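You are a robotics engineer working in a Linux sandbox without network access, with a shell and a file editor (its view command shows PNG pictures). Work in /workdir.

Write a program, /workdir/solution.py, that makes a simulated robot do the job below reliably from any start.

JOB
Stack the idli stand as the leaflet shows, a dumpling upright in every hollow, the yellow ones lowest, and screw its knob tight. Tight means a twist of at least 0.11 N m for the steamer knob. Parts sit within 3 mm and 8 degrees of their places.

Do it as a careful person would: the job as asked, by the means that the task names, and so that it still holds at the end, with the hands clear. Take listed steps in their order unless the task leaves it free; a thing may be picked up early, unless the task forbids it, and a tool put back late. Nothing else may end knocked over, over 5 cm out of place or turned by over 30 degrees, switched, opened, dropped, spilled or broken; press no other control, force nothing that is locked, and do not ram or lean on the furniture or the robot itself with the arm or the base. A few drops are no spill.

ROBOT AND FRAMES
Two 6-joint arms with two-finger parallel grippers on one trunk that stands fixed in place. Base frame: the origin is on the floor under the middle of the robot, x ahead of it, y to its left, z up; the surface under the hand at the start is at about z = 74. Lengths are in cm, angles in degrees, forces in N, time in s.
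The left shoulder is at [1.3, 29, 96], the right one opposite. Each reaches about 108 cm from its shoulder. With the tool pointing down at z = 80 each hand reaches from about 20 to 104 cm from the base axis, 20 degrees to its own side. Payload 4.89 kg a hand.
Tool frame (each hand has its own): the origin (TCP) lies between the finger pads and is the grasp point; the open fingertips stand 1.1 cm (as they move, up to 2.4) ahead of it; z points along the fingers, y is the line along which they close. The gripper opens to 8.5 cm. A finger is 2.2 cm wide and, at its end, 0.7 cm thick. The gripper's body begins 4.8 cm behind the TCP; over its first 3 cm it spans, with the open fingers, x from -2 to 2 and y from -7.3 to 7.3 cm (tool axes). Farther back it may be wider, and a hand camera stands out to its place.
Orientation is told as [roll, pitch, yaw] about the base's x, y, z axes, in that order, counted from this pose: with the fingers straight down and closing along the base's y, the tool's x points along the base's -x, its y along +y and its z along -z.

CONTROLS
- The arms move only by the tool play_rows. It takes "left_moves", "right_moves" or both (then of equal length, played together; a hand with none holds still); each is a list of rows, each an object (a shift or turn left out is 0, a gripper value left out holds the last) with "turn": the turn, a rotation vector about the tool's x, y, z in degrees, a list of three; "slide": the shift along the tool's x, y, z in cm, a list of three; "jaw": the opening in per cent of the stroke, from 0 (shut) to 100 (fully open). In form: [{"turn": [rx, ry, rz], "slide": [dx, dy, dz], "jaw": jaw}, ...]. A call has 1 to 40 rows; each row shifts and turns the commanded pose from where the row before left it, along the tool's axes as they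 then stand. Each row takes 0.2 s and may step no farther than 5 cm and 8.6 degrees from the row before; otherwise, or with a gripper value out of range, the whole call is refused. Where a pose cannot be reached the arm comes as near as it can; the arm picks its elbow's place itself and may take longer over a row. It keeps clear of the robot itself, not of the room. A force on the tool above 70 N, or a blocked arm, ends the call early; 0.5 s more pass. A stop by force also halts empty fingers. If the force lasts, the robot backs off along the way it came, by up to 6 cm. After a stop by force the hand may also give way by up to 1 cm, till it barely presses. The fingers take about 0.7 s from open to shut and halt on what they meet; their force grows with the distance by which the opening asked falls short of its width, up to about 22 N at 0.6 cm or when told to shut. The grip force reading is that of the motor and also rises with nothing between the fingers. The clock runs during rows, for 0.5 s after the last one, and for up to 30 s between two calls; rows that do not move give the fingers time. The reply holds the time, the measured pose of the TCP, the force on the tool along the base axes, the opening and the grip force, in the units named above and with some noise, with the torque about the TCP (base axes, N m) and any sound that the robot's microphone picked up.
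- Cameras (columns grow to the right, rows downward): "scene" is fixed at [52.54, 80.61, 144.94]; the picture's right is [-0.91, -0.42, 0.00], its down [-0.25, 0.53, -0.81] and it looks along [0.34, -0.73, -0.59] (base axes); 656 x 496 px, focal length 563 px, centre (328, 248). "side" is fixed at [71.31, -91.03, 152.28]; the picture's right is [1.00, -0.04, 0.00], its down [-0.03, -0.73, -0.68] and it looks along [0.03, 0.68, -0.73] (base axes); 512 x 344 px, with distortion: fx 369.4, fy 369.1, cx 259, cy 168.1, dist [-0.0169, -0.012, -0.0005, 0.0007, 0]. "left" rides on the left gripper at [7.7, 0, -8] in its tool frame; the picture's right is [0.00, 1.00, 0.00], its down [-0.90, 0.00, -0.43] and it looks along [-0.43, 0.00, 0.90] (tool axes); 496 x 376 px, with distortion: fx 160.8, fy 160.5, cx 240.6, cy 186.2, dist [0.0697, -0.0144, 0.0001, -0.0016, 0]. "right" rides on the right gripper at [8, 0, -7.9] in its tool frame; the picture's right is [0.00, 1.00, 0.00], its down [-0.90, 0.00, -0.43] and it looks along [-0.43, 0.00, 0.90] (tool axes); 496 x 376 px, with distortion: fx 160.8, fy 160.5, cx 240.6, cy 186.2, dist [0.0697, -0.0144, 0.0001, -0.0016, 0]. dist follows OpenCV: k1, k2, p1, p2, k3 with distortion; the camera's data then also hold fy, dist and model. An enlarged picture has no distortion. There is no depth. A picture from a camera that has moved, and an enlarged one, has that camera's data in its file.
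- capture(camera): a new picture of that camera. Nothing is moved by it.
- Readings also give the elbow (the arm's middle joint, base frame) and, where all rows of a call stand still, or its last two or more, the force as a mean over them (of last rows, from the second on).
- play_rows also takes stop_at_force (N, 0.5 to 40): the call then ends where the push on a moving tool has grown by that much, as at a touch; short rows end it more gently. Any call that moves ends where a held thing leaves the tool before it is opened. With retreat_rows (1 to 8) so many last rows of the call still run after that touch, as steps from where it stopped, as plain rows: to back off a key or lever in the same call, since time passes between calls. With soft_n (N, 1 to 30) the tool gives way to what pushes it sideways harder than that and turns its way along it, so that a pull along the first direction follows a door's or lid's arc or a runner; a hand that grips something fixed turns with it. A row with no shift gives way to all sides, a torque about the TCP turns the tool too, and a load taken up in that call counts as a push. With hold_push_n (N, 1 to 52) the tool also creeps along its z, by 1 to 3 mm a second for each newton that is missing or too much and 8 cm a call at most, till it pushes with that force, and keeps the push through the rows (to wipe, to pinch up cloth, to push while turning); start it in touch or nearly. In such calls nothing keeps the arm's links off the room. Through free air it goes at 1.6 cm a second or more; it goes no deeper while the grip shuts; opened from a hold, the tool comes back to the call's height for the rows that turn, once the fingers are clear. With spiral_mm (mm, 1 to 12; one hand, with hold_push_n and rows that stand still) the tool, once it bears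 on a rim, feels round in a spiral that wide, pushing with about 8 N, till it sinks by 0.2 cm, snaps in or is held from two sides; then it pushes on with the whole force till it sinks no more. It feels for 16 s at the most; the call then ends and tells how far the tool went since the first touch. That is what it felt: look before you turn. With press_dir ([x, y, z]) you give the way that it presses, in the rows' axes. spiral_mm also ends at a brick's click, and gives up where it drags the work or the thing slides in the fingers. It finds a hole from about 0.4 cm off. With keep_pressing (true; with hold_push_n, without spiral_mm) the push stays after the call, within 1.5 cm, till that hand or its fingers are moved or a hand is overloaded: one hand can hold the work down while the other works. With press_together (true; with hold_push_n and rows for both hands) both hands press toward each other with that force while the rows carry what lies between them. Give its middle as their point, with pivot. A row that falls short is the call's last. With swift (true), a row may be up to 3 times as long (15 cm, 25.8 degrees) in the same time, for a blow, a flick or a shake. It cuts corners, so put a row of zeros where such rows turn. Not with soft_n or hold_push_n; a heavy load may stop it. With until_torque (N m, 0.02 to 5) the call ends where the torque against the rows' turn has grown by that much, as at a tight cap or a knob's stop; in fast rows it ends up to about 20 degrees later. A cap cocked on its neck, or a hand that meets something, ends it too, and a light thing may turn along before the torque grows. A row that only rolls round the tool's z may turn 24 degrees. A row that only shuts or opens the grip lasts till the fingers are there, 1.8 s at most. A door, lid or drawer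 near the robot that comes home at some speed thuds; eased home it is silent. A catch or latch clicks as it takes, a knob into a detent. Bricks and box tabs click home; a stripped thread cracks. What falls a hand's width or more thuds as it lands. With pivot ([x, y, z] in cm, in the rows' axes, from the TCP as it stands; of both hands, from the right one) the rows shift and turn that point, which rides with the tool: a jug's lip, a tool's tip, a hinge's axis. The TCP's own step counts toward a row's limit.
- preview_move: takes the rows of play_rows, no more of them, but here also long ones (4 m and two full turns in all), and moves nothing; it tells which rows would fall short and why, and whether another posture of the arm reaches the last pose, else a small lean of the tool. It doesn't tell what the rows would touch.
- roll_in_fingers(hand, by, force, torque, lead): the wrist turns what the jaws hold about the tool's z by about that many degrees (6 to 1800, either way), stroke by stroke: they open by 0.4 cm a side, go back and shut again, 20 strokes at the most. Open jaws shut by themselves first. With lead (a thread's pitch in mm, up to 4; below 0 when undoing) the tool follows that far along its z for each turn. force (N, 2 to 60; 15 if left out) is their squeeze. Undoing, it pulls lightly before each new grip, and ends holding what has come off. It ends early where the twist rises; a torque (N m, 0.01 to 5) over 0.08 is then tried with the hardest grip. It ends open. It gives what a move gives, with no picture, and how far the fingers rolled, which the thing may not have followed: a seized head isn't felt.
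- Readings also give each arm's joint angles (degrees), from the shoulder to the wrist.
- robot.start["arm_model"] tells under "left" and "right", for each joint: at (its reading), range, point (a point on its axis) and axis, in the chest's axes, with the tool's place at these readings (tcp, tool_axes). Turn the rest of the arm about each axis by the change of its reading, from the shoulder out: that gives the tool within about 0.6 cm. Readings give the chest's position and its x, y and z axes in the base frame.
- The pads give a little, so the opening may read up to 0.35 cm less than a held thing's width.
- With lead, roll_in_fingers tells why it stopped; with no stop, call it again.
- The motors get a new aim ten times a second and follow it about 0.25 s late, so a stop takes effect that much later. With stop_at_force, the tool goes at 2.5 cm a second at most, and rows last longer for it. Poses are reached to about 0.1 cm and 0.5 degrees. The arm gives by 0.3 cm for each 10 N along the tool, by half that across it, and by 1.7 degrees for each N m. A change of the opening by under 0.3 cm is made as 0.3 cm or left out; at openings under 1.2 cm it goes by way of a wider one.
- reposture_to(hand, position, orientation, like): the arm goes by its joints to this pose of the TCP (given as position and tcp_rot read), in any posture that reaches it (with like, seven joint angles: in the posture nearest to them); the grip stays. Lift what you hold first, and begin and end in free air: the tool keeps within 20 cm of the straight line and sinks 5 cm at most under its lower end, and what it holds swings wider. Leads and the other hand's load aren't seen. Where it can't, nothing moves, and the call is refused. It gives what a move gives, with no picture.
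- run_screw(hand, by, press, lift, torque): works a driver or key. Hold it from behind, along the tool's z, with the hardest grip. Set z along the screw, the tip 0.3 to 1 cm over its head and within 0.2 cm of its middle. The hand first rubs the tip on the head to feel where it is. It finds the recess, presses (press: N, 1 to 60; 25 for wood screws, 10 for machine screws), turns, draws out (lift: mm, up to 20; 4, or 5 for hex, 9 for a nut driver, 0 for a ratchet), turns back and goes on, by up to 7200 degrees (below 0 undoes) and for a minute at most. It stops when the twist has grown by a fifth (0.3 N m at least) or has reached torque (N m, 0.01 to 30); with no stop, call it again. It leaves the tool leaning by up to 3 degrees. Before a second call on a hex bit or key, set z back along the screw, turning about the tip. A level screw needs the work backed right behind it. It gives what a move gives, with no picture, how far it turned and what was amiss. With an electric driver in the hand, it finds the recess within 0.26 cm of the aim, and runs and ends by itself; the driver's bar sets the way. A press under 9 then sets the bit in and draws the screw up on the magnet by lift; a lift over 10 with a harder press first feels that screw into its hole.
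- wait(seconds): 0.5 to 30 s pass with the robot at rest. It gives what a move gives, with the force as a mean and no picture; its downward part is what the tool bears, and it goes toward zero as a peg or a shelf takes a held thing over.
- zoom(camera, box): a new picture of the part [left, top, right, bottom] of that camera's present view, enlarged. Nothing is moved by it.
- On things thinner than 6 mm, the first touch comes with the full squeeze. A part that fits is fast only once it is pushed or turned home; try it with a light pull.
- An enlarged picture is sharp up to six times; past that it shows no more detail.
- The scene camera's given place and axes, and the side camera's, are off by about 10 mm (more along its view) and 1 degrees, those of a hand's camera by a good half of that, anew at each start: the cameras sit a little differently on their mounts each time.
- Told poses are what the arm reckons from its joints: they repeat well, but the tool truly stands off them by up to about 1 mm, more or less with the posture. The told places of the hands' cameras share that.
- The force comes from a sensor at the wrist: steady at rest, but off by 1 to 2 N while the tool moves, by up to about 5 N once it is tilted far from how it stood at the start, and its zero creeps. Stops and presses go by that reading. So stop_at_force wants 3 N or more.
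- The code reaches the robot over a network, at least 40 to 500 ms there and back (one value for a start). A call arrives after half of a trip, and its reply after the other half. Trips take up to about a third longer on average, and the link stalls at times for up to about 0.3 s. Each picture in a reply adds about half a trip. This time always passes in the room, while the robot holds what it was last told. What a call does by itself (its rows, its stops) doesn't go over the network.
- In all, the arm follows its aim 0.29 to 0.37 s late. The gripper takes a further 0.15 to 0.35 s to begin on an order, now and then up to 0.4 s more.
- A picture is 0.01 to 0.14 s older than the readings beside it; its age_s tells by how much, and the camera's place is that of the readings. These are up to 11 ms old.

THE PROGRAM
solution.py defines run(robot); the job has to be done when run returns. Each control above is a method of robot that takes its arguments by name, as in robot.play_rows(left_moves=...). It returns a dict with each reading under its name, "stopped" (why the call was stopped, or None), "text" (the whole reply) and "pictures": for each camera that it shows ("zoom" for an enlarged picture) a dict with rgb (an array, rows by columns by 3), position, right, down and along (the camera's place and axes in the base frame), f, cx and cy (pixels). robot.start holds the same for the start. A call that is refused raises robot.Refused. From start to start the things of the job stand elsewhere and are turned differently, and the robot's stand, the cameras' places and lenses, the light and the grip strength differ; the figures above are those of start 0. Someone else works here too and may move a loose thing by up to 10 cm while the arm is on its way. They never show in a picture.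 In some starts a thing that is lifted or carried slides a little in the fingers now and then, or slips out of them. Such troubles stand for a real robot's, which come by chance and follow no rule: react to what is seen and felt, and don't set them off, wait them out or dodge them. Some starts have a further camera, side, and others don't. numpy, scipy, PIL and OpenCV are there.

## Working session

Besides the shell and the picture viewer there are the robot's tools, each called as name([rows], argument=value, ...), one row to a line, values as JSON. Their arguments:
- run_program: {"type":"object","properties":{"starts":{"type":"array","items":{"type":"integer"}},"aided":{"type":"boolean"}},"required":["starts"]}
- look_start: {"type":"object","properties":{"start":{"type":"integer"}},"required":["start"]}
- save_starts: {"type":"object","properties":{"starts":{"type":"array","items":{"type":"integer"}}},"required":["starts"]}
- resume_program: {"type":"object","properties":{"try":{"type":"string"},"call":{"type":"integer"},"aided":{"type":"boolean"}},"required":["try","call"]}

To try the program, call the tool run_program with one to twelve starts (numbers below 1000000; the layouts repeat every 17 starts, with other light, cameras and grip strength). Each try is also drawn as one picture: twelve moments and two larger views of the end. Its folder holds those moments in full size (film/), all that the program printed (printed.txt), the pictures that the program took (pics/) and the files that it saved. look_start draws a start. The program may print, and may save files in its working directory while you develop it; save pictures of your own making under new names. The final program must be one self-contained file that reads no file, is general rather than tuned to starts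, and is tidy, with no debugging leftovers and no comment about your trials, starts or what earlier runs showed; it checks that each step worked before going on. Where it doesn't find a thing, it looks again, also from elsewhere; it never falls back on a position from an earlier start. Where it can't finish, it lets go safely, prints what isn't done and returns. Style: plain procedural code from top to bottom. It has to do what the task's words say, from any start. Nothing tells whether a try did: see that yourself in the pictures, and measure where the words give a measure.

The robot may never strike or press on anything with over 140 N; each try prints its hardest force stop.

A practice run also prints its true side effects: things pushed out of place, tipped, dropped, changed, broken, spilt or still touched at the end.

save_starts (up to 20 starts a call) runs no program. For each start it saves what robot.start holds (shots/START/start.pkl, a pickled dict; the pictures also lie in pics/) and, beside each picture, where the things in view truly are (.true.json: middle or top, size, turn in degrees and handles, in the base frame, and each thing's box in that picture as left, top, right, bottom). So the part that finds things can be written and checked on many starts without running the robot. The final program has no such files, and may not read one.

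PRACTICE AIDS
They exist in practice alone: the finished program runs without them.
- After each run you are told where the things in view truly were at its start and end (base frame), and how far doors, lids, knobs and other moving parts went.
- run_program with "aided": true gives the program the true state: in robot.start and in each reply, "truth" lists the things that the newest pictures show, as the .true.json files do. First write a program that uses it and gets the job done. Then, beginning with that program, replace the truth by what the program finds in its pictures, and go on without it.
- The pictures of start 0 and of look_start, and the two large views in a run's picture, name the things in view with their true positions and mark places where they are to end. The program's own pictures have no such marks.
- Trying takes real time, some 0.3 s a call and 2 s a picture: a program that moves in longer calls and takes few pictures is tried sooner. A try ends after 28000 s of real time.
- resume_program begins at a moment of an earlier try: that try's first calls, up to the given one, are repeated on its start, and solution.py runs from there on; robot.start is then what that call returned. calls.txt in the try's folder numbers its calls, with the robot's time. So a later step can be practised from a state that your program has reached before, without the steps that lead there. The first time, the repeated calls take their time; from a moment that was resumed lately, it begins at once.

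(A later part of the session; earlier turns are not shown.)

run_program(starts=[104,107,109,110,111,113])

```text
start 104: the program ran to its end; ended at 2249 s after 1285 calls; force stops 0; side effects: none; picture: runs/044_start104/film.png
truly, at the start (base frame, cm): steamer foot middle [83.4, 7.8, 81.9], turned -96.0 degrees; short spacer middle [68.1, 6.9, 75.0], turned -33.0 degrees; steamer plate middle [72.0, 27.0, 75.2], turned -90.0 degrees; round dumpling middle [96.3, 4.5, 75.5], turned 10.0 degrees; round dumpling middle [90.2, -4.3, 75.5], turned 136.0 degrees; round dumpling middle [62.5, 5.1, 75.5], turned 94.0 degrees; round dumpling middle [59.4, -11.5, 75.6], turned 123.0 degrees; long spacer middle [63.4, 10.5, 76.2], turned 121.0 degrees; steamer plate middle [75.1, 47.9, 75.2], turned -78.0 degrees; pointed dumpling middle [68.7, -14.2, 76.8], turned 53.0 degrees; pointed dumpling middle [72.5, -25.9, 76.8], turned 76.0 degrees; pointed dumpling middle [91.3, -10.9, 75.8], turned 16.0 degrees; pointed dumpling middle [83.0, -31.0, 76.8], turned 73.0 degrees; long spacer middle [70.1, 2.5, 76.2], turned 93.0 degrees; steamer plate middle [105.8, 35.3, 75.2], turned -168.0 degrees; pointed dumpling middle [81.5, -42.9, 75.8], turned -131.0 degrees
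truly, at the end (base frame, cm): steamer foot middle [85.7, 8.4, 81.9], turned -101.0 degrees; short spacer middle [85.7, 8.4, 87.9], turned -37.0 degrees; steamer plate middle [85.7, 8.4, 77.2], turned -98.0 degrees; round dumpling middle [82.5, 12.5, 77.8], turned 63.0 degrees; round dumpling middle [88.9, 4.3, 77.8], turned 27.0 degrees; round dumpling middle [81.5, 5.2, 77.8], turned 102.0 degrees; round dumpling middle [89.8, 11.6, 77.8], turned -135.0 degrees; long spacer middle [85.7, 8.4, 84.4], turned 142.0 degrees; steamer plate middle [85.7, 8.4, 86.6], turned -83.0 degrees; pointed dumpling middle [82.2, 4.5, 82.8], turned 21.0 degrees; pointed dumpling middle [89.3, 12.0, 82.8], turned 94.0 degrees; pointed dumpling middle [89.4, 4.8, 82.8], turned 20.0 degrees; pointed dumpling middle [81.4, 11.6, 87.5], turned 164.0 degrees; long spacer middle [85.7, 8.4, 79.7], turned 99.0 degrees; steamer plate middle [85.7, 8.3, 81.9], turned -179.0 degrees; pointed dumpling middle [88.7, 12.3, 87.5], turned -160.0 degrees
dumplings of plate 1: a thing is no longer where it was seen
dumplings of plate 1: the right hand was stopped in row 3 (right hand): the held thing left the tool; the commanded pose is now the measured one
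dumplings of plate 1: the right hand does not hold its part
dumplings of plate 1: the right hand does not hold its part
tightening: it is not as it should be
tightening: it is not as it should be
tightening: it is not as it should be
tightening: it is not as it should be

start 107: the program ran to its end; ended at 1767 s after 900 calls; force stops 0; side effects: none; picture: runs/044_start107/film.png
truly, at the start (base frame, cm): steamer foot middle [73.9, -13.6, 81.9], turned -90.0 degrees; short spacer middle [92.1, 8.2, 75.0], turned 65.0 degrees; steamer plate middle [74.0, 10.7, 75.2], turned -91.0 degrees; round dumpling middle [73.8, -2.3, 75.5], turned 89.0 degrees; round dumpling middle [94.0, -28.4, 75.5], turned 169.0 degrees; round dumpling middle [89.1, -19.6, 75.5], turned -40.0 degrees; round dumpling middle [78.7, -29.7, 76.5], turned 21.0 degrees; long spacer middle [83.6, -7.6, 76.2], turned 9.0 degrees; steamer plate middle [76.6, 36.6, 75.2], turned -93.0 degrees; pointed dumpling middle [96.4, -18.0, 75.8], turned -121.0 degrees; pointed dumpling middle [85.1, -36.9, 76.0], turned -162.0 degrees; pointed dumpling middle [65.4, -44.2, 76.8], turned -123.0 degrees; pointed dumpling middle [62.7, -23.1, 76.8], turned -173.0 degrees; long spacer middle [90.3, -6.1, 76.2], turned 0.0 degrees; steamer plate middle [98.0, 27.5, 75.2], turned -88.0 degrees; pointed dumpling middle [97.0, -41.1, 75.8], turned -10.0 degrees
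truly, at the end (base frame, cm): steamer foot middle [73.9, -13.5, 81.9], turned -90.0 degrees; short spacer middle [73.9, -13.5, 87.9], turned 40.0 degrees; steamer plate middle [73.9, -13.5, 77.2], turned -92.0 degrees; round dumpling middle [70.5, -9.7, 77.8], turned 87.0 degrees; round dumpling middle [77.8, -9.9, 77.8], turned 20.0 degrees; round dumpling middle [77.3, -17.2, 77.8], turned -42.0 degrees; round dumpling middle [70.1, -17.1, 77.8], turned 99.0 degrees; long spacer middle [73.9, -13.6, 79.7], turned -15.0 degrees; steamer plate middle [73.9, -13.6, 86.6], turned -90.0 degrees; pointed dumpling middle [77.4, -17.4, 82.8], turned 68.0 degrees; pointed dumpling middle [70.1, -17.0, 82.8], turned -66.0 degrees; pointed dumpling middle [70.2, -9.9, 87.5], turned -111.0 degrees; pointed dumpling middle [70.5, -9.7, 82.8], turned -173.0 degrees; long spacer middle [73.8, -13.5, 84.4], turned 9.0 degrees; steamer plate middle [73.9, -13.5, 81.9], turned -93.0 degrees; pointed dumpling middle [77.5, -17.4, 87.5], turned -166.0 degrees
dumplings of plate 2: the right hand does not hold its part
dumplings of plate 3: it is not as it should be

start 109: the program ran to its end; ended at 1690 s after 1008 calls; force stops 0; side effects: none; picture: runs/044_start109/film.png
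truly, at the start (base frame, cm): steamer foot middle [73.5, -3.5, 81.9], turned 4.0 degrees; short spacer middle [61.3, -10.4, 75.0], turned 21.0 degrees; steamer plate middle [71.4, 16.4, 75.2], turned -91.0 degrees; round dumpling middle [60.7, -26.4, 75.6], turned 84.0 degrees; round dumpling middle [97.6, -10.8, 75.5], turned -31.0 degrees; round dumpling middle [90.3, -40.1, 75.5], turned 0.0 degrees; round dumpling middle [78.9, -54.9, 75.5], turned -140.0 degrees; long spacer middle [86.8, -2.9, 76.2], turned -67.0 degrees; steamer plate middle [78.3, 40.4, 75.2], turned -38.0 degrees; pointed dumpling middle [87.9, -10.2, 75.8], turned 35.0 degrees; pointed dumpling middle [79.0, -26.5, 76.8], turned 36.0 degrees; pointed dumpling middle [85.7, -46.6, 75.8], turned -34.0 degrees; pointed dumpling middle [70.7, -35.0, 76.8], turned -174.0 degrees; long spacer middle [62.4, -2.6, 76.2], turned -129.0 degrees; steamer plate middle [92.0, 24.0, 75.2], turned -50.0 degrees; pointed dumpling middle [94.8, -34.2, 75.8], turned 150.0 degrees
truly, at the end (base frame, cm): steamer foot middle [73.7, -3.2, 81.9], turned 4.0 degrees; short spacer middle [73.7, -3.3, 76.2], turned -19.0 degrees; steamer plate middle [73.7, -3.3, 77.2], turned -90.0 degrees; round dumpling middle [70.1, -7.0, 77.8], turned -169.0 degrees; round dumpling middle [77.5, 0.4, 77.8], turned -158.0 degrees; round dumpling middle [70.0, 0.4, 77.8], turned -149.0 degrees; round dumpling middle [77.4, -6.9, 77.8], turned -110.0 degrees; long spacer middle [73.7, -3.2, 84.4], turned -69.0 degrees; steamer plate middle [73.7, -3.2, 86.6], turned 0.0 degrees; pointed dumpling middle [77.3, 0.4, 82.8], turned 65.0 degrees; pointed dumpling middle [70.0, 0.5, 82.8], turned -163.0 degrees; pointed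 dumpling middle [69.9, 0.5, 87.5], turned 137.0 degrees; pointed dumpling middle [77.3, -6.9, 82.8], turned 127.0 degrees; long spacer middle [73.7, -3.3, 79.7], turned -136.0 degrees; steamer plate middle [73.7, -3.2, 81.9], turned -91.0 degrees; pointed dumpling middle [77.4, 0.5, 87.5], turned 158.0 degrees
dumplings of plate 1: the left hand does not hold its part
dumplings of plate 3: no hand can look down on the stand
dumplings of plate 3: no hand can look down on the stand
dumplings of plate 3: no hand can look down on the stand
dumplings of plate 3: no hand can look down on the stand
dumplings of plate 3: no hand can look down on the stand
dumplings of plate 3: no hand can look down on the stand
dumplings of plate 3: no hand can look down on the stand
dumplings of plate 3: no hand can look down on the stand
dumplings of plate 3: no hand can look down on the stand
dumplings of plate 3: no hand can look down on the stand
dumplings of plate 3: no hand can look down on the stand
dumplings of plate 3: no hand can look down on the stand
Not done: dumplings of plate 3, spacer 4, knob, tightening

start 110: the program ran to its end; ended at 1703 s after 917 calls; force stops 0; side effects: none; picture: runs/044_start110/film.png
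truly, at the start (base frame, cm): steamer foot middle [81.9, -1.8, 81.9], turned -87.0 degrees; short spacer middle [59.1, 9.9, 75.0], turned -84.0 degrees; steamer plate middle [72.0, 17.0, 75.2], turned -90.0 degrees; round dumpling middle [70.0, -26.0, 76.5], turned 34.0 degrees; round dumpling middle [66.4, -0.1, 75.5], turned 129.0 degrees; round dumpling middle [80.1, -30.6, 76.5], turned -167.0 degrees; round dumpling middle [71.3, -15.1, 75.5], turned 39.0 degrees; long spacer middle [85.8, -12.1, 76.2], turned -86.0 degrees; steamer plate middle [81.7, 42.9, 75.2], turned -43.0 degrees; pointed dumpling middle [65.2, -43.2, 76.8], turned 128.0 degrees; pointed dumpling middle [96.2, -30.7, 75.8], turned -85.0 degrees; pointed dumpling middle [91.4, -24.7, 75.8], turned -167.0 degrees; pointed dumpling middle [63.5, -15.3, 75.8], turned -32.0 degrees; long spacer middle [95.1, -2.9, 76.2], turned -179.0 degrees; steamer plate middle [92.0, 24.0, 75.2], turned -50.0 degrees; pointed dumpling middle [92.8, -14.9, 75.8], turned 157.0 degrees
truly, at the end (base frame, cm): steamer foot middle [81.9, -1.9, 81.9], turned -88.0 degrees; short spacer middle [81.9, -1.9, 87.9], turned -18.0 degrees; steamer plate middle [81.9, -1.9, 81.9], turned -110.0 degrees; round dumpling middle [77.1, -4.1, 77.8], turned 104.0 degrees; round dumpling middle [79.8, 2.7, 77.8], turned -3.0 degrees; round dumpling middle [86.6, 0.1, 77.8], turned 122.0 degrees; round dumpling middle [84.0, -6.6, 77.8], turned -12.0 degrees; long spacer middle [81.9, -1.9, 79.7], turned -65.0 degrees; steamer plate middle [81.9, -1.9, 86.6], turned -18.0 degrees; pointed dumpling middle [84.3, -6.5, 87.5], turned 0.0 degrees; pointed dumpling middle [86.5, 0.3, 82.8], turned 133.0 degrees; pointed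 dumpling middle [77.2, -4.2, 82.8], turned -138.0 degrees; pointed dumpling middle [84.1, -6.6, 82.8], turned -63.0 degrees; long spacer middle [81.9, -1.9, 84.4], turned -163.0 degrees; steamer plate middle [81.9, -1.9, 77.2], turned -111.0 degrees; pointed dumpling middle [79.6, 2.7, 82.8], turned 56.0 degrees
plate 1: the plate has moved
plate 3: the left hand was stopped in row 19 (left hand): the held thing left the tool; the commanded pose is now the measured one
dumplings of plate 3: it is not as it should be

start 111: the program ran to its end; ended at 1566 s after 751 calls; force stops 0; side effects: none; picture: runs/044_start111/film.png
truly, at the start (base frame, cm): steamer foot middle [72.4, -12.2, 81.9], turned -83.0 degrees; short spacer middle [62.3, -2.5, 75.0], turned -16.0 degrees; steamer plate middle [72.0, 12.0, 75.2], turned -90.0 degrees; round dumpling middle [99.5, -26.6, 75.5], turned -15.0 degrees; round dumpling middle [81.1, -40.0, 76.5], turned 163.0 degrees; round dumpling middle [98.7, -2.6, 75.5], turned 64.0 degrees; round dumpling middle [89.9, -0.2, 75.5], turned 133.0 degrees; long spacer middle [60.3, -14.5, 76.2], turned -84.0 degrees; steamer plate middle [78.5, 38.1, 75.2], turned -67.0 degrees; pointed dumpling middle [85.0, -17.1, 75.8], turned -52.0 degrees; pointed dumpling middle [68.3, -55.6, 75.8], turned -49.0 degrees; pointed dumpling middle [61.9, -40.1, 76.8], turned -15.0 degrees; pointed dumpling middle [71.1, -46.3, 76.8], turned -35.0 degrees; long spacer middle [100.9, -13.8, 76.2], turned -106.0 degrees; steamer plate middle [92.0, 19.0, 75.2], turned -50.0 degrees; pointed dumpling middle [95.5, -32.7, 75.8], turned 6.0 degrees
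truly, at the end (base frame, cm): steamer foot middle [71.9, -11.8, 81.9], turned -83.0 degrees; short spacer middle [71.9, -11.7, 87.9], turned -19.0 degrees; steamer plate middle [71.9, -11.8, 77.2], turned -91.0 degrees; round dumpling middle [75.4, -15.4, 77.8], turned -176.0 degrees; round dumpling middle [68.5, -8.0, 77.8], turned -170.0 degrees; round dumpling middle [68.3, -15.4, 77.8], turned 61.0 degrees; round dumpling middle [75.8, -8.1, 77.8], turned -29.0 degrees; long spacer middle [71.9, -11.8, 79.7], turned -102.0 degrees; steamer plate middle [71.8, -11.8, 86.6], turned -90.0 degrees; pointed dumpling middle [68.4, -8.1, 82.8], turned 106.0 degrees; pointed dumpling middle [68.1, -15.5, 87.5], turned 53.0 degrees; pointed dumpling middle [68.0, -15.4, 82.8], turned -66.0 degrees; pointed dumpling middle [68.0, -8.2, 87.5], turned 125.0 degrees; long spacer middle [71.9, -11.8, 84.4], turned -98.0 degrees; steamer plate middle [71.8, -11.8, 81.9], turned -92.0 degrees; pointed dumpling middle [75.6, -8.2, 82.8], turned -15.0 degrees

start 113: the program ran to its end; ended at 1852 s after 838 calls; force stops 0; side effects: none; picture: runs/044_start113/film.png
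truly, at the start (base frame, cm): steamer foot middle [94.5, -24.6, 81.9], turned -114.0 degrees; short spacer middle [59.5, -1.0, 75.0], turned -1.0 degrees; steamer plate middle [74.0, 9.3, 75.2], turned -10.0 degrees; round dumpling middle [80.6, -29.9, 76.5], turned 6.0 degrees; round dumpling middle [64.4, -31.8, 76.5], turned -31.0 degrees; round dumpling middle [94.0, -1.7, 75.5], turned 169.0 degrees; round dumpling middle [62.8, -50.1, 75.5], turned -143.0 degrees; long spacer middle [65.1, -5.7, 76.2], turned 120.0 degrees; steamer plate middle [72.1, 35.6, 75.2], turned -90.0 degrees; pointed dumpling middle [75.1, -31.2, 76.8], turned 106.0 degrees; pointed dumpling middle [79.1, -37.6, 76.8], turned 23.0 degrees; pointed dumpling middle [69.8, -15.2, 76.0], turned -156.0 degrees; pointed dumpling middle [75.5, -54.5, 75.8], turned 166.0 degrees; long spacer middle [63.4, -11.2, 76.2], turned -95.0 degrees; steamer plate middle [106.7, 31.0, 75.2], turned -26.0 degrees; pointed dumpling middle [91.4, -47.9, 75.8], turned -64.0 degrees
truly, at the end (base frame, cm): steamer foot middle [84.4, -11.6, 81.9], turned -111.0 degrees; short spacer middle [84.4, -11.6, 76.2], turned 27.0 degrees; steamer plate middle [84.4, -11.6, 77.2], turned -37.0 degrees; round dumpling middle [85.1, -16.8, 77.8], turned -109.0 degrees; round dumpling middle [79.3, -12.4, 77.8], turned -108.0 degrees; round dumpling middle [83.7, -6.5, 77.8], turned 171.0 degrees; round dumpling middle [89.7, -10.8, 77.8], turned 85.0 degrees; long spacer middle [84.4, -11.6, 79.7], turned 45.0 degrees; steamer plate middle [84.5, -11.7, 86.6], turned -127.0 degrees; pointed dumpling middle [79.3, -12.4, 82.8], turned 148.0 degrees; pointed dumpling middle [89.6, -10.9, 82.8], turned -135.0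 degrees; pointed dumpling middle [85.1, -16.8, 82.8], turned -172.0 degrees; pointed dumpling middle [89.6, -10.8, 87.5], turned 24.0 degrees; long spacer middle [84.5, -11.6, 84.4], turned 164.0 degrees; steamer plate middle [84.5, -11.7, 81.9], turned -37.0 degrees; pointed dumpling middle [79.3, -12.3, 87.5], turned -75.0 degrees
dumplings of plate 3: it is not as it should be
```

```bash
cd /workdir; L=runs/044_start104/log.txt; grep -E "FAILED|CHECKPOINT" $L | cut -c1-110 | tr '\n' ';'; echo; grep -E "top plate" $L | awk '{print $2, $(NF-1)}' | tr '\n' ' ' | cut -c1-2400; echo; sed -n '/CHECKPOINT spacer_4/,$p' $L | grep -vE "stock|carry|over |stand " | cut -c1-210 | head -60
```

```text
1 c46 t84 CHECKPOINT finding_the_parts;5 c49 t95 CHECKPOINT room_for_the_stand;20 c84 t164 CHECKPOINT spacer_1;24 c86 t166 CHECKPOINT room_for_the_plates;41 c120 t225 CHECKPOINT plate_1;63 c174 t322 CHECKPOINT d1p1;69 c185 t347 FAILED dumplings of plate 1 a thing is no longer where it was seen ;104 c282 t509 FAILED dumplings of plate 1 the right hand was stopped in row 3 (right hand): the held thing lef;122 c332 t586 FAILED dumplings of plate 1 the right hand does not hold its part ;140 c382 t663 FAILED dumplings of plate 1 the right hand does not hold its part ;177 c475 t855 CHECKPOINT d2p1;190 c505 t901 CHECKPOINT d3p1;213 c560 t1004 CHECKPOINT d4p1;222 c570 t1013 CHECKPOINT full1;235 c597 t1064 CHECKPOINT spacer_2;251 c629 t1122 CHECKPOINT plate_2;265 c661 t1184 CHECKPOINT d1p2;279 c692 t1235 CHECKPOINT d2p2;293 c722 t1280 CHECKPOINT d3p2;315 c773 t1357 CHECKPOINT d4p2;328 c783 t1366 CHECKPOINT full2;343 c818 t1433 CHECKPOINT spacer_3;359 c850 t1491 CHECKPOINT plate_3;373 c881 t1546 CHECKPOINT d1p3;387 c913 t1601 CHECKPOINT d2p3;401 c943 t1652 CHECKPOINT d3p3;415 c974 t1707 CHECKPOINT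 d4p3;428 c984 t1719 CHECKPOINT full3;444 c1012 t1764 CHECKPOINT spacer_4;466 c1064 t1893 CHECKPOINT knob;482 c1085 t1928 FAILED tightening it is not as it should be ;498 c1130 t1998 FAILED tightening it is not as it should be ;517 c1180 t2079 FAILED tightening it is not as it should be ;536 c1232 t2164 FAILED tightening it is not as it should be ;555 c1282 t2242 CHECKPOINT tightening;
c120 90.07 c164 90.00 c173 88.49 c211 88.58 c213 88.59 c215 88.60 c217 88.60 c262 88.50 c272 87.63 c313 87.30 c315 87.30 c317 87.30 c319 87.29 c321 87.30 c363 87.40 c365 87.42 c367 87.41 c369 87.42 c371 87.43 c413 87.63 c415 87.61 c417 87.62 c419 87.61 c421 87.61 c439 87.75 c464 87.69 c474 85.85 c495 85.88 c504 85.37 c550 85.26 c559 85.15 c563 85.37 c565 85.39 c567 85.44 c569 85.43 c629 85.69 c650 85.76 c660 85.32 c682 85.51 c691 85.53 c712 85.50 c721 85.44 c743 85.30 c752 85.28 c763 85.36 c772 85.33 c776 85.54 c778 85.53 c780 85.54 c782 85.53 c850 85.73 c870 85.70 c880 85.48 c903 85.69 c912 85.72 c933 85.70 c942 85.67 c963 85.97 c973 85.64 c977 85.94 c979 85.93 c981 85.90 c983 85.94 c1063 85.69 c1129 94.60 c1157 94.62 c1179 102.79 c1208 95.99 c1231 104.60 c1259 104.59 c1281 96.78 

444 c1012 t1764 CHECKPOINT spacer_4
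445 c1018 t1775 rests [ 94.32 -32.69  75.68] [(0.83, 'knob', 0, 1.8), (0.63, 'knob', 180, 1.8), (0.59, 'knob', 180, 0.8)]
447 c1020 t1782 sight knob [-0.    0.08  0.  ] 0.77
448 c1024 t1788 squeeze 0 2.89 21.1
450 c1030 t1801 put down 24.80 0.00 [66.    0.   73.98]
451 c1036 t1810 rests [66.09 -0.18 75.68] [(0.74, 'knob', 0, 1.8), (0.56, 'knob', 180, 1.8), (0.56, 'knob', 67, 1.5)]
453 c1039 t1820 sight knob [ 0.11 -0.08  0.  ] 0.62
454 c1043 t1827 squeeze 0 2.89 20.3
457 c1047 t1834 tip [0.02 0.   0.  ] 0.58
458 c1048 t1834 held knob [0.01 0.1  0.01] 0.41 [0.01 0.   1.68]
459 c1051 t1838 REPLY play_rows stopped in row 7 (left hand): the force on the tool changed by as much [] [(8.51, 0.0, [0.7, -0.6, -0.2]), (2.89, 20.8, [-1.0, -0.6, 1.5])]
460 c1052 t1842 feel [ 0.06 -0.05 -0.46] [-1.3 -0.3  5. ]
461 c1055 t1844 REPLY play_rows stopped in row 8 (left hand): the force on the tool changed by as much [] [(8.51, 0.1, [0.5, -0.6, -0.3]), (2.89, 20.8, [2.4, -1.4, 1.5])]
462 c1056 t1848 feel [ 0.05  0.05 -0.84] [2.4 0.8 5.2]
463 c1057 t1881 roll : 600.0 strokes: 4 [83.22  7.77 92.88]
464 c1063 t1893 top plate 0.66 [-0.03  0.09 -0.07] 85.69 0.10
465 c1064 t1893 knob height [ 0.01 -0.01  0.44] 0.82
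466 c1064 t1893 CHECKPOINT knob
469 c1068 t1902 knob there [-0.05 -0.02 -0.04] 0.78
470 c1071 t1905 REPLY roll_in_fingers the jaws are shut, and hold nothing [] [(0.0, 16.4, [0.6, -0.4, -0.6]), (4.62, 0.2, [-0.6, -0.6, 1.0])]
471 c1071 t1908 roll : 0.0 strokes: 0 stopped: the jaws are shut, and hold nothing [81.31  6.69 94.93]
472 c1074 t1912 twist 0.08 0.01 [-5.6  1.3 11.7]
473 c1075 t1913 twist 0.08 0.01 [-4.9  2.3 12.4]
474 c1076 t1914 twist 0.09 0.01 [-7.5  1.7 11.2]
475 c1077 t1916 twist 0.07 0.01 [-5.3  2.  11.2]
476 c1078 t1917 twist 0.05 0.01 [-4.7  1.3 12.1]
477 c1079 t1919 twist 0.03 0.01 [-2.5  1.9 10.7]
478 c1080 t1920 twist 0.01 0.01 [-3.3  0.   9.6]
479 c1081 t1921 twist 0.04 0.01 [-4.9 -0.9  8.2]
480 c1082 t1923 twist 0.07 0.01 [-6.5  0.6  9.7]
481 c1083 t1924 twist 0.07 0.01 [-5.7  1.  11.9]
482 c1085 t1928 FAILED tightening it is not as it should be 
486 c1113 t1975 knob there [-0.05 -0.05 -0.04] 0.75
487 c1116 t1977 REPLY roll_in_fingers the jaws are shut, and hold nothing [] [(0.0, 12.6, [0.0, -0.5, -0.1]), (8.51, 0.1, [-1.0, -0.6, 0.9])]
488 c1116 t1980 roll : 0.0 strokes: 0 stopped: the jaws are shut, and hold nothing [81.12  6.49 95.54]
489 c1117 t1980 REPLY roll_in_fingers the jaws are shut, and hold nothing [] [(0.0, 12.4, [-0.3, -0.3, -0.2]), (8.51, 0.1, [-0.8, -0.5, 1.0])]
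490 c1117 t1982 roll : 0.0 strokes: 0 stopped: the jaws are shut, and hold nothing [81.12  6.49 95.54]
491 c1120 t1986 twist 0.02 0.00 [-0.2  0.2  0.6]
492 c1121 t1988 twist 0.00 0.00 [ 0.  -0.5  0.6]
493 c1122 t1989 twist 0.01 0.00 [-0.6 -0.5  3.3]
494 c1123 t1990 twist 0.08 0.00 [-1.9  1.4  2.5]
495 c1124 t1992 twist 0.21 0.00 [-7.6  2.5  9.2]
496 c1129 t1998 top plate 0.61 [ 0.27 -0.03 -0.03] 94.60 0.32
497 c1130 t1998 knob height [ 0.03 -0.05  0.43] 0.84
498 c1130 t1998 FAILED tightening it is not as it should be 
500 c1157 t2045 top plate 0.63 [ 0.03 -0.01 -0.05] 94.62 0.35
501 c1158 t2045 knob height [ 0.04 -0.05  0.43] 0.84
504 c1162 t2054 knob there [-0.06 -0.13 -0.04] 0.77
505 c1165 t2056 REPLY roll_in_fingers the jaws are shut, and hold nothing [] [(0.0, 16.0, [-0.3, -0.1, 0.5]), (8.51, 0.1, [-0.8, -0.5, 1.0])]
506 c1165 t2059 roll : 0.0 strokes: 0 stopped: the jaws are shut, and hold nothing [81.16  6.44 95.43]
507 c1166 t2059 REPLY roll_in_fingers the jaws are shut, and hold nothing [] [(0.0, 15.8, [-0.1, -0.2, 0.4]), (8.51, 0.0, [-0.8, -0.5, 1.3])]
508 c1166 t2061 roll : 0.0 strokes: 0 stopped: the jaws are shut, and hold nothing [81.16  6.44 95.43]
509 c1169 t2065 twist 0.01 0.00 [-0.4  0.   0.2]
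510 c1170 t2067 twist 0.01 0.00 [-0.3 -0.5  0.9]
511 c1171 t2068 twist 0.01 0.00 [-0.2 -0.1  0.6]
512 c1172 t2069 twist 0.01 0.00 [-2.  -1.   7.6]
513 c1173 t2071 twist 0.12 0.00 [-7.1 -1.2 11.4]
514 c1174 t2072 twist 0.29 0.00 [-6.5  3.9 10.2]
515 c1179 t2079 top plate 0.35 [ 0.01 -0.    0.21] 102.79 2.82
516 c1180 t2079 knob height [ 0.32 -0.49  0.51] 0.86
```

```bash
cd /workdir; for d in runs/044_* runs/038_start38 runs/038_start44; do echo "== $d"; awk '($3>0.6||$4>3) && $0!~/push|roll_knob|empty_hands|feel_down/' $d/drift.txt | sed 's/\[.*\]//' | awk '{k=$5" "$6" "$7; n[k]++; if($3>m[k])m[k]=$3; if($4>a[k])a[k]=$4} END{for(k in n) print "  ",k,n[k],m[k],a[k]}'; done; sed -n '/^63 /,/^178 /p' runs/044_start104/log.txt | grep -vE "stock|carry|top plate|over |stand " | cut -c1-150 | head -70
```

```text
== runs/044_start104
   follow move let_go 5 2.02 1.92
   follow touch_free tighten_knob 10 5.16 0.75
   follow move lift 1 1.76 0.10
   follow move travel 5 4.47 0.46
   thread_spacer see_to see_to 1 2.06 0.25
== runs/044_start107
   follow thread_spacer see_to 1 9.87 0.10
   thread_spacer see_to see_to 1 7.91 
== runs/044_start109
   thread_spacer see_to see_to 1 8.03 0.22
== runs/044_start110
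   follow move let_go 1 0.69 0.60
   follow move carry 1 22.33 12.16
   follow move travel 1 0.66 0.36
== runs/044_start111
   follow move let_go 1 0.70 0.50
== runs/044_start113
   follow thread_spacer see_to 2 11.20 0.10
   thread_spacer see_to see_to 1 0.88 0.22
== runs/038_start38
   follow move let_go 1 0.72 0.50
   follow thread_spacer see_to 1 1.72 0.14
   thread_spacer see_to see_to 1 8.04 0.51
== runs/038_start44
   follow move let_go 1 0.64 0.50
   thread_spacer see_to see_to 1 7.98 0.62
63 c174 t322 CHECKPOINT d1p1
67 c183 t340 fit round 0.015 0.87 [90.1  -4.28 75.33] -0.02 [(0.019, 168)]
68 c185 t347 sight round [-0.64 -0.63  0.  ] 0.11
69 c185 t347 FAILED dumplings of plate 1 a thing is no longer where it was seen 
72 c212 t389 set [79.69 11.63 77.6 ] [ 0.02 -0.02  0.  ] 0.80 True
74 c214 t389 set [79.5   4.27 77.63] [-0.18 -0.32  0.  ] 0.23 False
76 c216 t389 set [86.85  4.1  77.66] [ 0.11 -0.28  0.  ] 0.17 False
78 c218 t389 set [87.04 11.45 77.64] [-0.55 -0.5   0.  ] 0.22 False
82 c226 t406 fit round 0.013 0.27 [96.53 -7.43 75.35] 0.01 [(0.021, 46)]
83 c228 t414 sight round [ 0.02 -0.02  0.  ] 0.90
84 c234 t422 squeeze 0 3.51 0.6
85 c236 t424 held dumpling [96.48 -7.38 80.29] [-0.02 -0.1  -0.01] 0.55 1.00 True 3.51
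87 c241 t437 put down 24.60 0.09 [68.   20.   73.98]
91 c250 t457 fit round 0.013 1.79 [68.12 19.96 75.37] 0.00 [(0.023, 25)]
92 c252 t463 sight round [0.08 0.03 0.  ] 0.94
93 c258 t471 squeeze 0 3.51 0.3
94 c260 t473 held dumpling [68.17 19.99 80.45] [ 0.   -0.01  0.  ] 0.58 1.00 True 3.51
97 c263 t479 held dumpling [86.86  4.14 82.29] [-0.02  0.07 -0.02] 0.63 1.00 True 3.55
99 c273 t497 set [86.74  4.09 77.6 ] [0.11 0.27 0.  ] 0.85 True
100 c275 t500 sight round [-0.02 -0.03  0.  ] 0.79
101 c280 t508 squeeze 0 3.44 0.9
102 c281 t508 held dumpling [86.85  4.36 77.6 ] [-0.01 -0.03 -0.01] 0.44 1.00 True 3.44
103 c282 t508 REPLY play_rows stopped in row 3 (right hand): the held thing left the tool; the comma [] [(3.4, 0.2, [-1.6, 0.2, -0.3]), (8.51, 0.0, [-
104 c282 t509 FAILED dumplings of plate 1 the right hand was stopped in row 3 (right hand): the held thing left the tool; the commanded pose is now th
106 c289 t522 put down 40.00 0.30 [66.   20.   73.98]
109 c314 t564 set [79.7  11.76 77.65] [ 0. -0.  0.] 0.81 True
111 c316 t564 set [79.35  4.41 77.63] [-0.14 -0.33  0.  ] 0.24 False
113 c318 t564 set [86.69  4.07 77.6 ] [0.07 0.32 0.  ] 0.72 True
115 c320 t564 set [87.04 11.41 77.64] [-0.56 -0.49  0.  ] 0.22 False
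117 c322 t564 stray 0.79 [-3.33 -3.71  0.52] 96.00 -57.82 1.00
118 c324 t578 sight round [ 0.08 -0.05  0.  ] 0.61
119 c329 t585 squeeze 0 3.44 0.1
120 c330 t585 held dumpling [86.85  4.37 77.68] [0.09 0.03 0.08] 0.35 1.00 True 3.44
121 c332 t586 held dumpling [86.84  4.51 82.16] [ 0.22 -0.68  0.23] 0.40 0.80 False 3.40
122 c332 t586 FAILED dumplings of plate 1 the right hand does not hold its part 
124 c339 t599 put down 40.00 95.85 [68.   20.   73.98]
127 c364 t640 set [79.71 11.76 77.66] [ 0.03 -0.02  0.  ] 0.83 True
129 c366 t640 set [79.37  4.4  77.62] [-0.15 -0.3   0.  ] 0.26 False
131 c368 t640 set [86.72  4.07 77.61] [0.06 0.32 0.  ] 0.77 True
133 c370 t640 set [87.05 11.42 77.63] [-0.56 -0.48  0.  ] 0.21 False
135 c372 t640 stray 0.79 [-3.38 -3.71  0.53] 128.00 113.04 1.00
136 c374 t654 sight round [ 0.05 -0.06  0.  ] 0.75
137 c379 t662 squeeze 1 3.48 0.3
138 c380 t662 held dumpling [86.88  4.42 77.69] [-0.02  0.05 -0.02] 0.41 1.00 True 3.48
139 c382 t663 held dumpling [86.92  4.32 82.18] [-0.36  0.   -0.31] 0.45 0.77 False 3.48
140 c382 t663 FAILED dumplings of plate 1 the right hand does not hold its part 
142 c389 t677 put down 40.00 127.64 [68.   20.   73.98]
145 c414 t718 set [79.66 11.76 77.66] [ 0.02 -0.    0.  ] 0.76 True
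147 c416 t718 set [79.36  4.41 77.63] [-0.18 -0.31  0.  ] 0.19 False
149 c418 t718 set [86.71  4.11 77.61] [0.11 0.31 0.  ] 0.77 True
151 c420 t718 set [87.01 11.45 77.64] [-0.6  -0.42  0.  ] 0.22 False
153 c422 t718 stray 0.81 [-3.31 -3.73  0.52] 96.00 -49.78 1.00
154 c424 t731 sight round [ 0.08 -0.02  0.  ] 0.60
155 c429 t740 squeeze 2 3.48 0.5
156 c430 t740 held dumpling [86.87  4.45 77.68] [ 0.1  -0.    0.09] 0.37 1.00 True 3.48
157 c432 t741 held dumpling [86.86  4.59 82.14] [-0.14 -0.06 -0.11] 0.51 1.00 True 3.48
159 c437 t752 put down 40.00 95.72 [68.   20.   73.98]
161 c440 t755 stray 0.49 [-6.08  2.48  1.66] 80.00 -73.75 0.00
162 c441 t755 stray 0.42 [-0.02  6.55  1.71] 56.00 102.99 0.01
163 c442 t755 stray 0.34 [ 3.26 -3.11  0.49] 88.00 102.12 0.00
164 c443 t755 stray 0.33 [-0.29 -6.29  1.69] 80.00 48.10 0.00
168 c452 t812 fit round 0.014 2.78 [68.03 19.79 75.38] -0.00 [(0.023, 46)]
169 c454 t818 sight round [-0.01  0.1   0.  ] 0.94
170 c460 t827 squeeze 2 3.44 0.4
171 c462 t829 held dumpling [67.91 19.83 80.27] [0.01 0.   0.01] 0.60 1.00 True 3.44
174 c465 t837 held dumpling [86.71  4.1  82.3 ] [-0.05  0.06 -0.05] 0.65 1.00 True 3.44
176 c475 t855 set [86.6   4.03 77.61] [0.06 0.11 0.  ] 0.79 True
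177 c475 t855 CHECKPOINT d2p1
181 c483 t868 fit round 0.011 1.55 [62.43  5.13 75.31] -0.05 [(0.023, 46)]
182 c485 t876 sight round [-0.01  0.02  0.  ] 0.94
```

```bash
cd /workdir; for s in 107 110 113; do grep -B12 "FAILED dumplings of plate 3" runs/044_start$s/log.txt | grep -E " set | star " | cut -c1-100 | sed "s/^/$s /"; done; echo; cat runs/044*/log.txt | awk '/CHECKPOINT d4p/{f=1} /CHECKPOINT full|FAILED/{f=0} f&&$4=="star"{print $5}' | sort -n | tr '\n' ' '; grep -h spiral runs/044*/log.txt | cut -c1-60 | wc -l; grep -A6 -B6 "FAILED dumplings of plate 2" runs/044_start107/log.txt | cut -c1-150;  grep -B5 "FAILED dumplings of plate 1" runs/044_start109/log.txt | cut -c1-150
```

```text
107 343 c759 t1364 star 0.39 [-0.08  0.04  2.2 ]
107 344 c759 t1364 set [70.2  -9.87 86.89] [0.06 0.02 0.  ] 0.55 True
107 346 c761 t1364 star 0.14 [ 0.01 -0.27  2.29]
107 347 c761 t1364 set [ 70.19 -17.22  86.91] [-0.02  0.72  0.  ] 0.59 False
107 349 c763 t1364 star 0.24 [0.15 0.05 2.24]
107 350 c763 t1364 set [ 77.54 -17.24  86.93] [-0.   -0.06  0.  ] 0.59 True
107 352 c765 t1364 star 0.27 [ 0.05 -0.01  2.22]
107 353 c765 t1364 set [77.55 -9.88 86.91] [ 0.15 -0.16  0.  ] 0.59 True
110 330 c777 t1316 star 0.34 [-0.05  0.04  2.21]
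110 331 c777 t1316 set [79.44  2.75 86.92] [ 0.15 -0.03  0.  ] 0.57 True
110 333 c779 t1316 star 0.36 [-0.07  0.03  2.2 ]
110 334 c779 t1316 set [77.32 -4.29 86.94] [ 0.08 -0.02  0.  ] 0.57 True
110 336 c781 t1316 star 0.35 [0.02 0.05 2.2 ]
110 337 c781 t1316 set [84.37 -6.41 86.99] [-0.    0.06  0.  ] 0.47 True
110 339 c783 t1316 star 0.05 [ 0.26 -0.06  2.29]
110 340 c783 t1316 set [86.49  0.64 86.97] [-0.68  0.02  0.  ] 0.56 False
113 322 c697 t1410 star 0.06 [0.13 0.24 2.29]
113 323 c697 t1410 set [83.63 -6.58 86.93] [-0.33 -0.72  0.  ] 0.52 False
113 325 c699 t1410 star 0.41 [-0.03 -0.04  2.2 ]
113 326 c699 t1410 set [ 79.29 -12.51  86.93] [0.05 0.13 0.  ] 0.57 True
113 328 c701 t1410 star 0.38 [-0.04  0.03  2.19]
113 329 c701 t1410 set [ 85.22 -16.85  86.9 ] [0.04 0.08 0.  ] 0.57 True
113 331 c703 t1410 star 0.24 [0.1  0.09 2.26]
113 332 c703 t1410 set [ 89.56 -10.92  86.9 ] [-0.05  0.02  0.  ] 0.55 True

0.05 0.06 0.14 0.20 0.21 0.22 0.24 0.24 0.24 0.27 0.27 0.29 0.29 0.29 0.30 0.30 0.30 0.30 0.30 0.31 0.32 0.32 0.32 0.32 0.32 0.33 0.34 0.34 0.35 0.35 0.35 0.36 0.36 0.36 0.36 0.37 0.37 0.37 0.38 0.38 0.38 0.39 0.41 0.41 4
207 c483 t882 sight pointed [-0.02  0.04  0.  ] 0.72
208 c489 t891 squeeze 0 3.52 0.6
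209 c491 t893 held dumpling [101.27 -23.96  80.28] [0.02 0.02 0.02] 0.42 0.98 True 3.52
210 c491 t893 carry [ 8  8  8  8  8  8  8  8  8  8  8  8  8  8  8  8  8  8  8  8  8  8  8  8  8 12 13 14 14 14 14 15 15 15 15 15 14 14 15 16 17 18 18 
211 c494 t909 top plate 0.84 [-0.02 -0.01 -0.01] 86.85 0.31
212 c495 t909 held dumpling [ 77.87 -10.14  86.66] [0.48 0.58 0.44] 0.07 1.00 False 3.47
213 c495 t909 FAILED dumplings of plate 2 the right hand does not hold its part 
214 c497 t912 carry [14 13 13 13 13 13 12  5  5  5  5  5]
215 c502 t922 put down 40.00 0.23 [66.    4.   73.91]
216 c524 t962 stock [('fo', [74, -14]), ('pl', [77, 37]), ('po', [90, -54]), ('sp', [90, -6]), ('sp', [92, 8]), ('po', [97, -41]), ('po', [66, -53]), 
217 c526 t966 top plate 0.80 [ 0.    0.03 -0.05] 86.79 0.30
218 c527 t966 star 0.28 [ 0.03 -0.1   2.18]
219 c527 t966 set [70.52 -9.76 82.23] [0.05 0.03 0.  ] 0.60 True
57 c153 t282 CHECKPOINT d1p1
61 c161 t297 fit round 0.016 107.42 [ 60.94 -26.41  75.62] -0.20 [(0.023, 75)]
62 c165 t311 sight round [-0.2   0.02  0.  ] 0.94
63 c171 t319 squeeze 0 3.53 0.9
64 c173 t321 held dumpling [ 60.82 -26.33  80.83] [0.29 0.19 0.23] 0.36 0.48 False 3.49
65 c173 t321 FAILED dumplings of plate 1 the left hand does not hold its part 
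```

```bash
cd /workdir; grep -B10 -A12 "FAILED plate 3" runs/044_start110/log.txt | cut -c1-250; n=$(grep "FAILED plate 3" runs/044_start110/log.txt | cut -d' ' -f2 | tr -d c); sed -n "$((n-1)),$((n+1))p" runs/044_start110/calls.txt | cut -c1-300; grep -h "in hand" runs/044*/log.txt | awk '{print $6, $(NF-1), $NF}' | sort -k2 -n | awk '{printf "%s/%s/%s ",$1,$2,$3}' | cut -c1-900
```

```text
243 c575 t989 spacer on 0.64 0.49
244 c575 t989 CHECKPOINT spacer_3
245 c580 t997 plate [81.68 42.69 75.46] 46.40 70.86
246 c582 t1001 before grip [ 0.01 -0.01  0.04]
247 c587 t1008 in hand 0.74 [-0.18  0.06  1.52] [-10.76  -0.44  -1.67] 0.65 23.4
248 c587 t1008 over 3
249 c589 t1014 stand [ 0.01 -0.01  0.  ] 0.97
250 c590 t1014 tip [0.03 0.12 0.  ] 0.60
251 c590 t1014 carry [ 7  7  7  7  7  7  7  7  7  7  7  7  7  7  7 13 13 14 15 15 17 20 21 21 21 21 18]
252 c591 t1014 REPLY play_rows stopped in row 19 (left hand): the held thing left the tool; the comma [] [(8.52, 0.1, [1.4, 0.5, 1.8]), (0.0, 17.9, [-1.9, 0.3, -0.5])]
253 c591 t1019 FAILED plate 3 the left hand was stopped in row 19 (left hand): the held thing left the tool; the commanded pose is now the measured one 
254 c594 t1021 lost 
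255 c618 t1058 stock [('fo', [82, -2]), ('po', [88, -38]), ('sp', [59, 10]), ('po', [95, -49]), ('po', [78, -53]), ('kn', [105, -13]), ('po', [65, -43]), ('pl', [81, 19])]
256 c620 t1061 top plate 0.37 [ 0.04  0.08 -0.83] 89.17 0.91
257 c625 t1071 plate [80.89 19.48 75.46] 61.24 70.86
258 c627 t1075 before grip [ 0.04 -0.04  0.02]
259 c632 t1081 in hand 0.67 [-0.1  -0.01  0.91] [-6.32 -0.3  -1.32] 0.71 23.3
260 c632 t1081 over 3
261 c634 t1085 stand [0.03 0.02 0.  ] 0.97
262 c635 t1085 tip [0.04 0.12 0.  ] 0.65
263 c635 t1085 carry [ 7  7 13 13 14 15 15 17 20 20 20 21 21 21 18]
264 c637 t1091 in hand 0.68 [-0.01 -0.02  0.07] [-0.55  0.   -0.13] 0.68 23.5
265 c639 t1092 watch 0.84 [-0.13  0.14  1.02] -0.11 [-0.02  0.36  0.17]
590 1014.5 s zoom
591 1019.2 s play_rows
592 1020.3 s wait
0.64/0.47/38.9 0.66/0.47/39.0 0.67/0.47/37.5 0.69/0.47/38.2 0.69/0.47/38.7 0.70/0.47/38.5 0.70/0.47/38.6 0.71/0.47/24.7 0.71/0.47/38.4 0.71/0.47/38.4 0.72/0.47/38.5 0.73/0.47/38.3 0.73/0.47/38.7 0.73/0.47/38.8 0.73/0.47/39.2 0.75/0.47/38.4 0.74/0.48/27.1 0.76/0.48/27.4 0.77/0.48/27.3 0.77/0.48/27.8 0.79/0.48/28.1 0.65/0.51/25.2 0.68/0.51/25.3 0.68/0.51/25.5 0.69/0.51/24.9 0.69/0.51/25.1 0.70/0.51/25.4 0.71/0.51/24.8 0.71/0.51/25.7 0.75/0.51/22.1 0.76/0.51/25.0 0.67/0.53/22.0 0.65/0.60/28.6 0.67/0.60/29.6 0.69/0.60/29.3 0.70/0.60/28.9 0.72/0.60/28.8 0.74/0.60/29.4 0.71/0.61/23.0 0.64/0.63/20.7 0.68/0.63/20.7 0.68/0.63/21.2 0.70/0.63/29.7 0.71/0.63/21.0 0.75/0.63/28.9 0.75/0.63/29.4 0.75/0.63/29.7 0.72/0.64/23.9 0.75/0.64/23.2 0.75/0.64/23.9 0.76/0.64/23.6 0.74/0.65/23.4 0.77/0.65/24.1 0.62/0.67/20.7 0.66/0.67/20.5 0.69/0.67/23.5 0.69/0.67/23.7 0.73/0.67/23.8 0.76/0.67/23.9 0.77/0.67/23.4 
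```

```bash
cd /workdir; for d in runs/044_* runs/038_start3[578] runs/038_start44; do echo "== $d"; awk '/before grip/{f=1;n=0} f&&/in hand/{n++; match($0,/\] \[.*\]/); printf "  %s %s", substr($0,RSTART+2,RLENGTH-2), (n==1? $(NF-1)" "$NF" ->":""); if(n==2){f=0; print ""}} f&&/ carry /{c=$0; sub(/.*carry/,"",c); n7=gsub(/ 7/,"",c); printf " 7x%d", n7} /FAILED plate/{print " LOST"; f=0}' $d/log.txt | tr -s ' '; done
```

```text
== runs/044_start104
 [-1.56 -3.87 -0.91] 0.70 20.9 -> 7x8 [-0.13 -0.51 -0.06] 
 [-2.23 -5.17 -1.16] 0.70 20.9 -> 7x8 [-0.01 -0.35 -0.03] 
 [-2.01 -6.45 -1.06] 0.67 20.5 -> 7x12 [-0.5 -1.45 0.04] 
== runs/044_start107
 [-7.07 6.99 0.26] 0.64 23.9 -> 7x1 [-0.31 0.49 -0.04] 
 [-5.65 -5.24 0.57] 0.67 23.5 -> 7x5 [-0.18 -0.24 0.03] 
 [-5.41 5.64 0. ] 0.67 23.7 -> 7x17 [-0.29 0.29 -0.07] 
== runs/044_start109
 [ -7.08 -17.6 -0.96] 0.47 38.8 -> 7x6 [-0.31 -0.4 -0.27] 
 [-14.75 -14.76 1.08] 0.47 38.4 -> 7x4 [ 0.07 0.23 -0.01] 
 [-19.26 7.72 0.17] 0.47 38.3 -> 7x14 [ 0.39 0.01 -0.02] 
== runs/044_start110
 LOST
 [ 0.09 -7.16 -0.27] 0.68 23.5 -> 7x10 [-0.03 -0.51 0.01] 
 [-0.07 1.09 -1.07] 0.88 24.1 -> 7x6 [ 0.2 0.02 -0.1 ] 
 [-10.76 -0.44 -1.67] 0.65 23.4 -> 7x15 LOST
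 [-6.32 -0.3 -1.32] 0.71 23.3 -> 7x2 [-0.55 0. -0.13] 
== runs/044_start111
 [-3.82 -9.79 -1.58] 0.60 29.6 -> 7x6 [-0.26 -0.4 -0.07] 
 [-13.82 -14.29 -0.3 ] 0.48 28.1 -> 7x9 [ 0.06 0.08 -0. ] 
 [-6.55 -6.54 -0.99] 0.63 29.7 -> 7x16 [-0.36 -0.34 -0.03] 
== runs/044_start113
 [ 1.99 0.17 -0.33] 0.87 26.8 -> 7x4 [ 0.11 -0.03 -0.06] 
 [-15.84 -0.28 -0.4 ] 0.51 25.3 -> 7x16 [-1.03 0.05 0.11] 
 [ -0.3 -16.56 0.11] 0.51 25.0 -> 7x5 [ 0.02 -1.22 0.05] 
== runs/038_start35
 [ -8.3 -19.72 0.42] 0.48 40.5 -> 7x7 [0.3 0.25 0.11] 
 [ -7.58 -18.93 -0.08] 0.48 40.5 -> 7x2 [0.08 0.11 0.04] 
 [-19.02 8.57 1.09] 0.48 40.6 -> 7x10 [ 0.18 -0.22 0.11] 
== runs/038_start37
 [-18.5 7.52 -1.51] 0.49 37.3 -> 7x7 [ 0.08 -0.28 0.06] 
 [ -7.84 -19.31 -0.85] 0.49 37.4 -> 7x4 [0.1 0.19 0.03] 
 [ -8.07 -19.43 0. ] 0.49 37.0 -> 7x13 [0.16 0.27 0.04] 
== runs/038_start38
 [-1.89 -5.09 -0.44] 0.70 20.6 -> 7x6 [-0.45 -0.4 -0.07] 
 [-2.46 -7.26 -1.16] 0.67 20.4 -> 7x6 [-0.26 -0.11 -0.07] 
 [-3.02 -8.2 -1.1 ] 0.63 21.0 -> 7x13 [-0.01 -0.3 0.04] 
== runs/038_start44
 [-14.55 -15.42 -1.77] 0.48 37.2 -> 7x7 [0.24 0.33 0. ] 
 [-12.94 -13.88 -2.5 ] 0.48 37.1 -> 7x6 [-0.15 -0.08 -0.17] 
 [-14.84 -14.8 -1.53] 0.48 37.8 -> 7x12 [ 0.22 0.34 -0.01] 
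```

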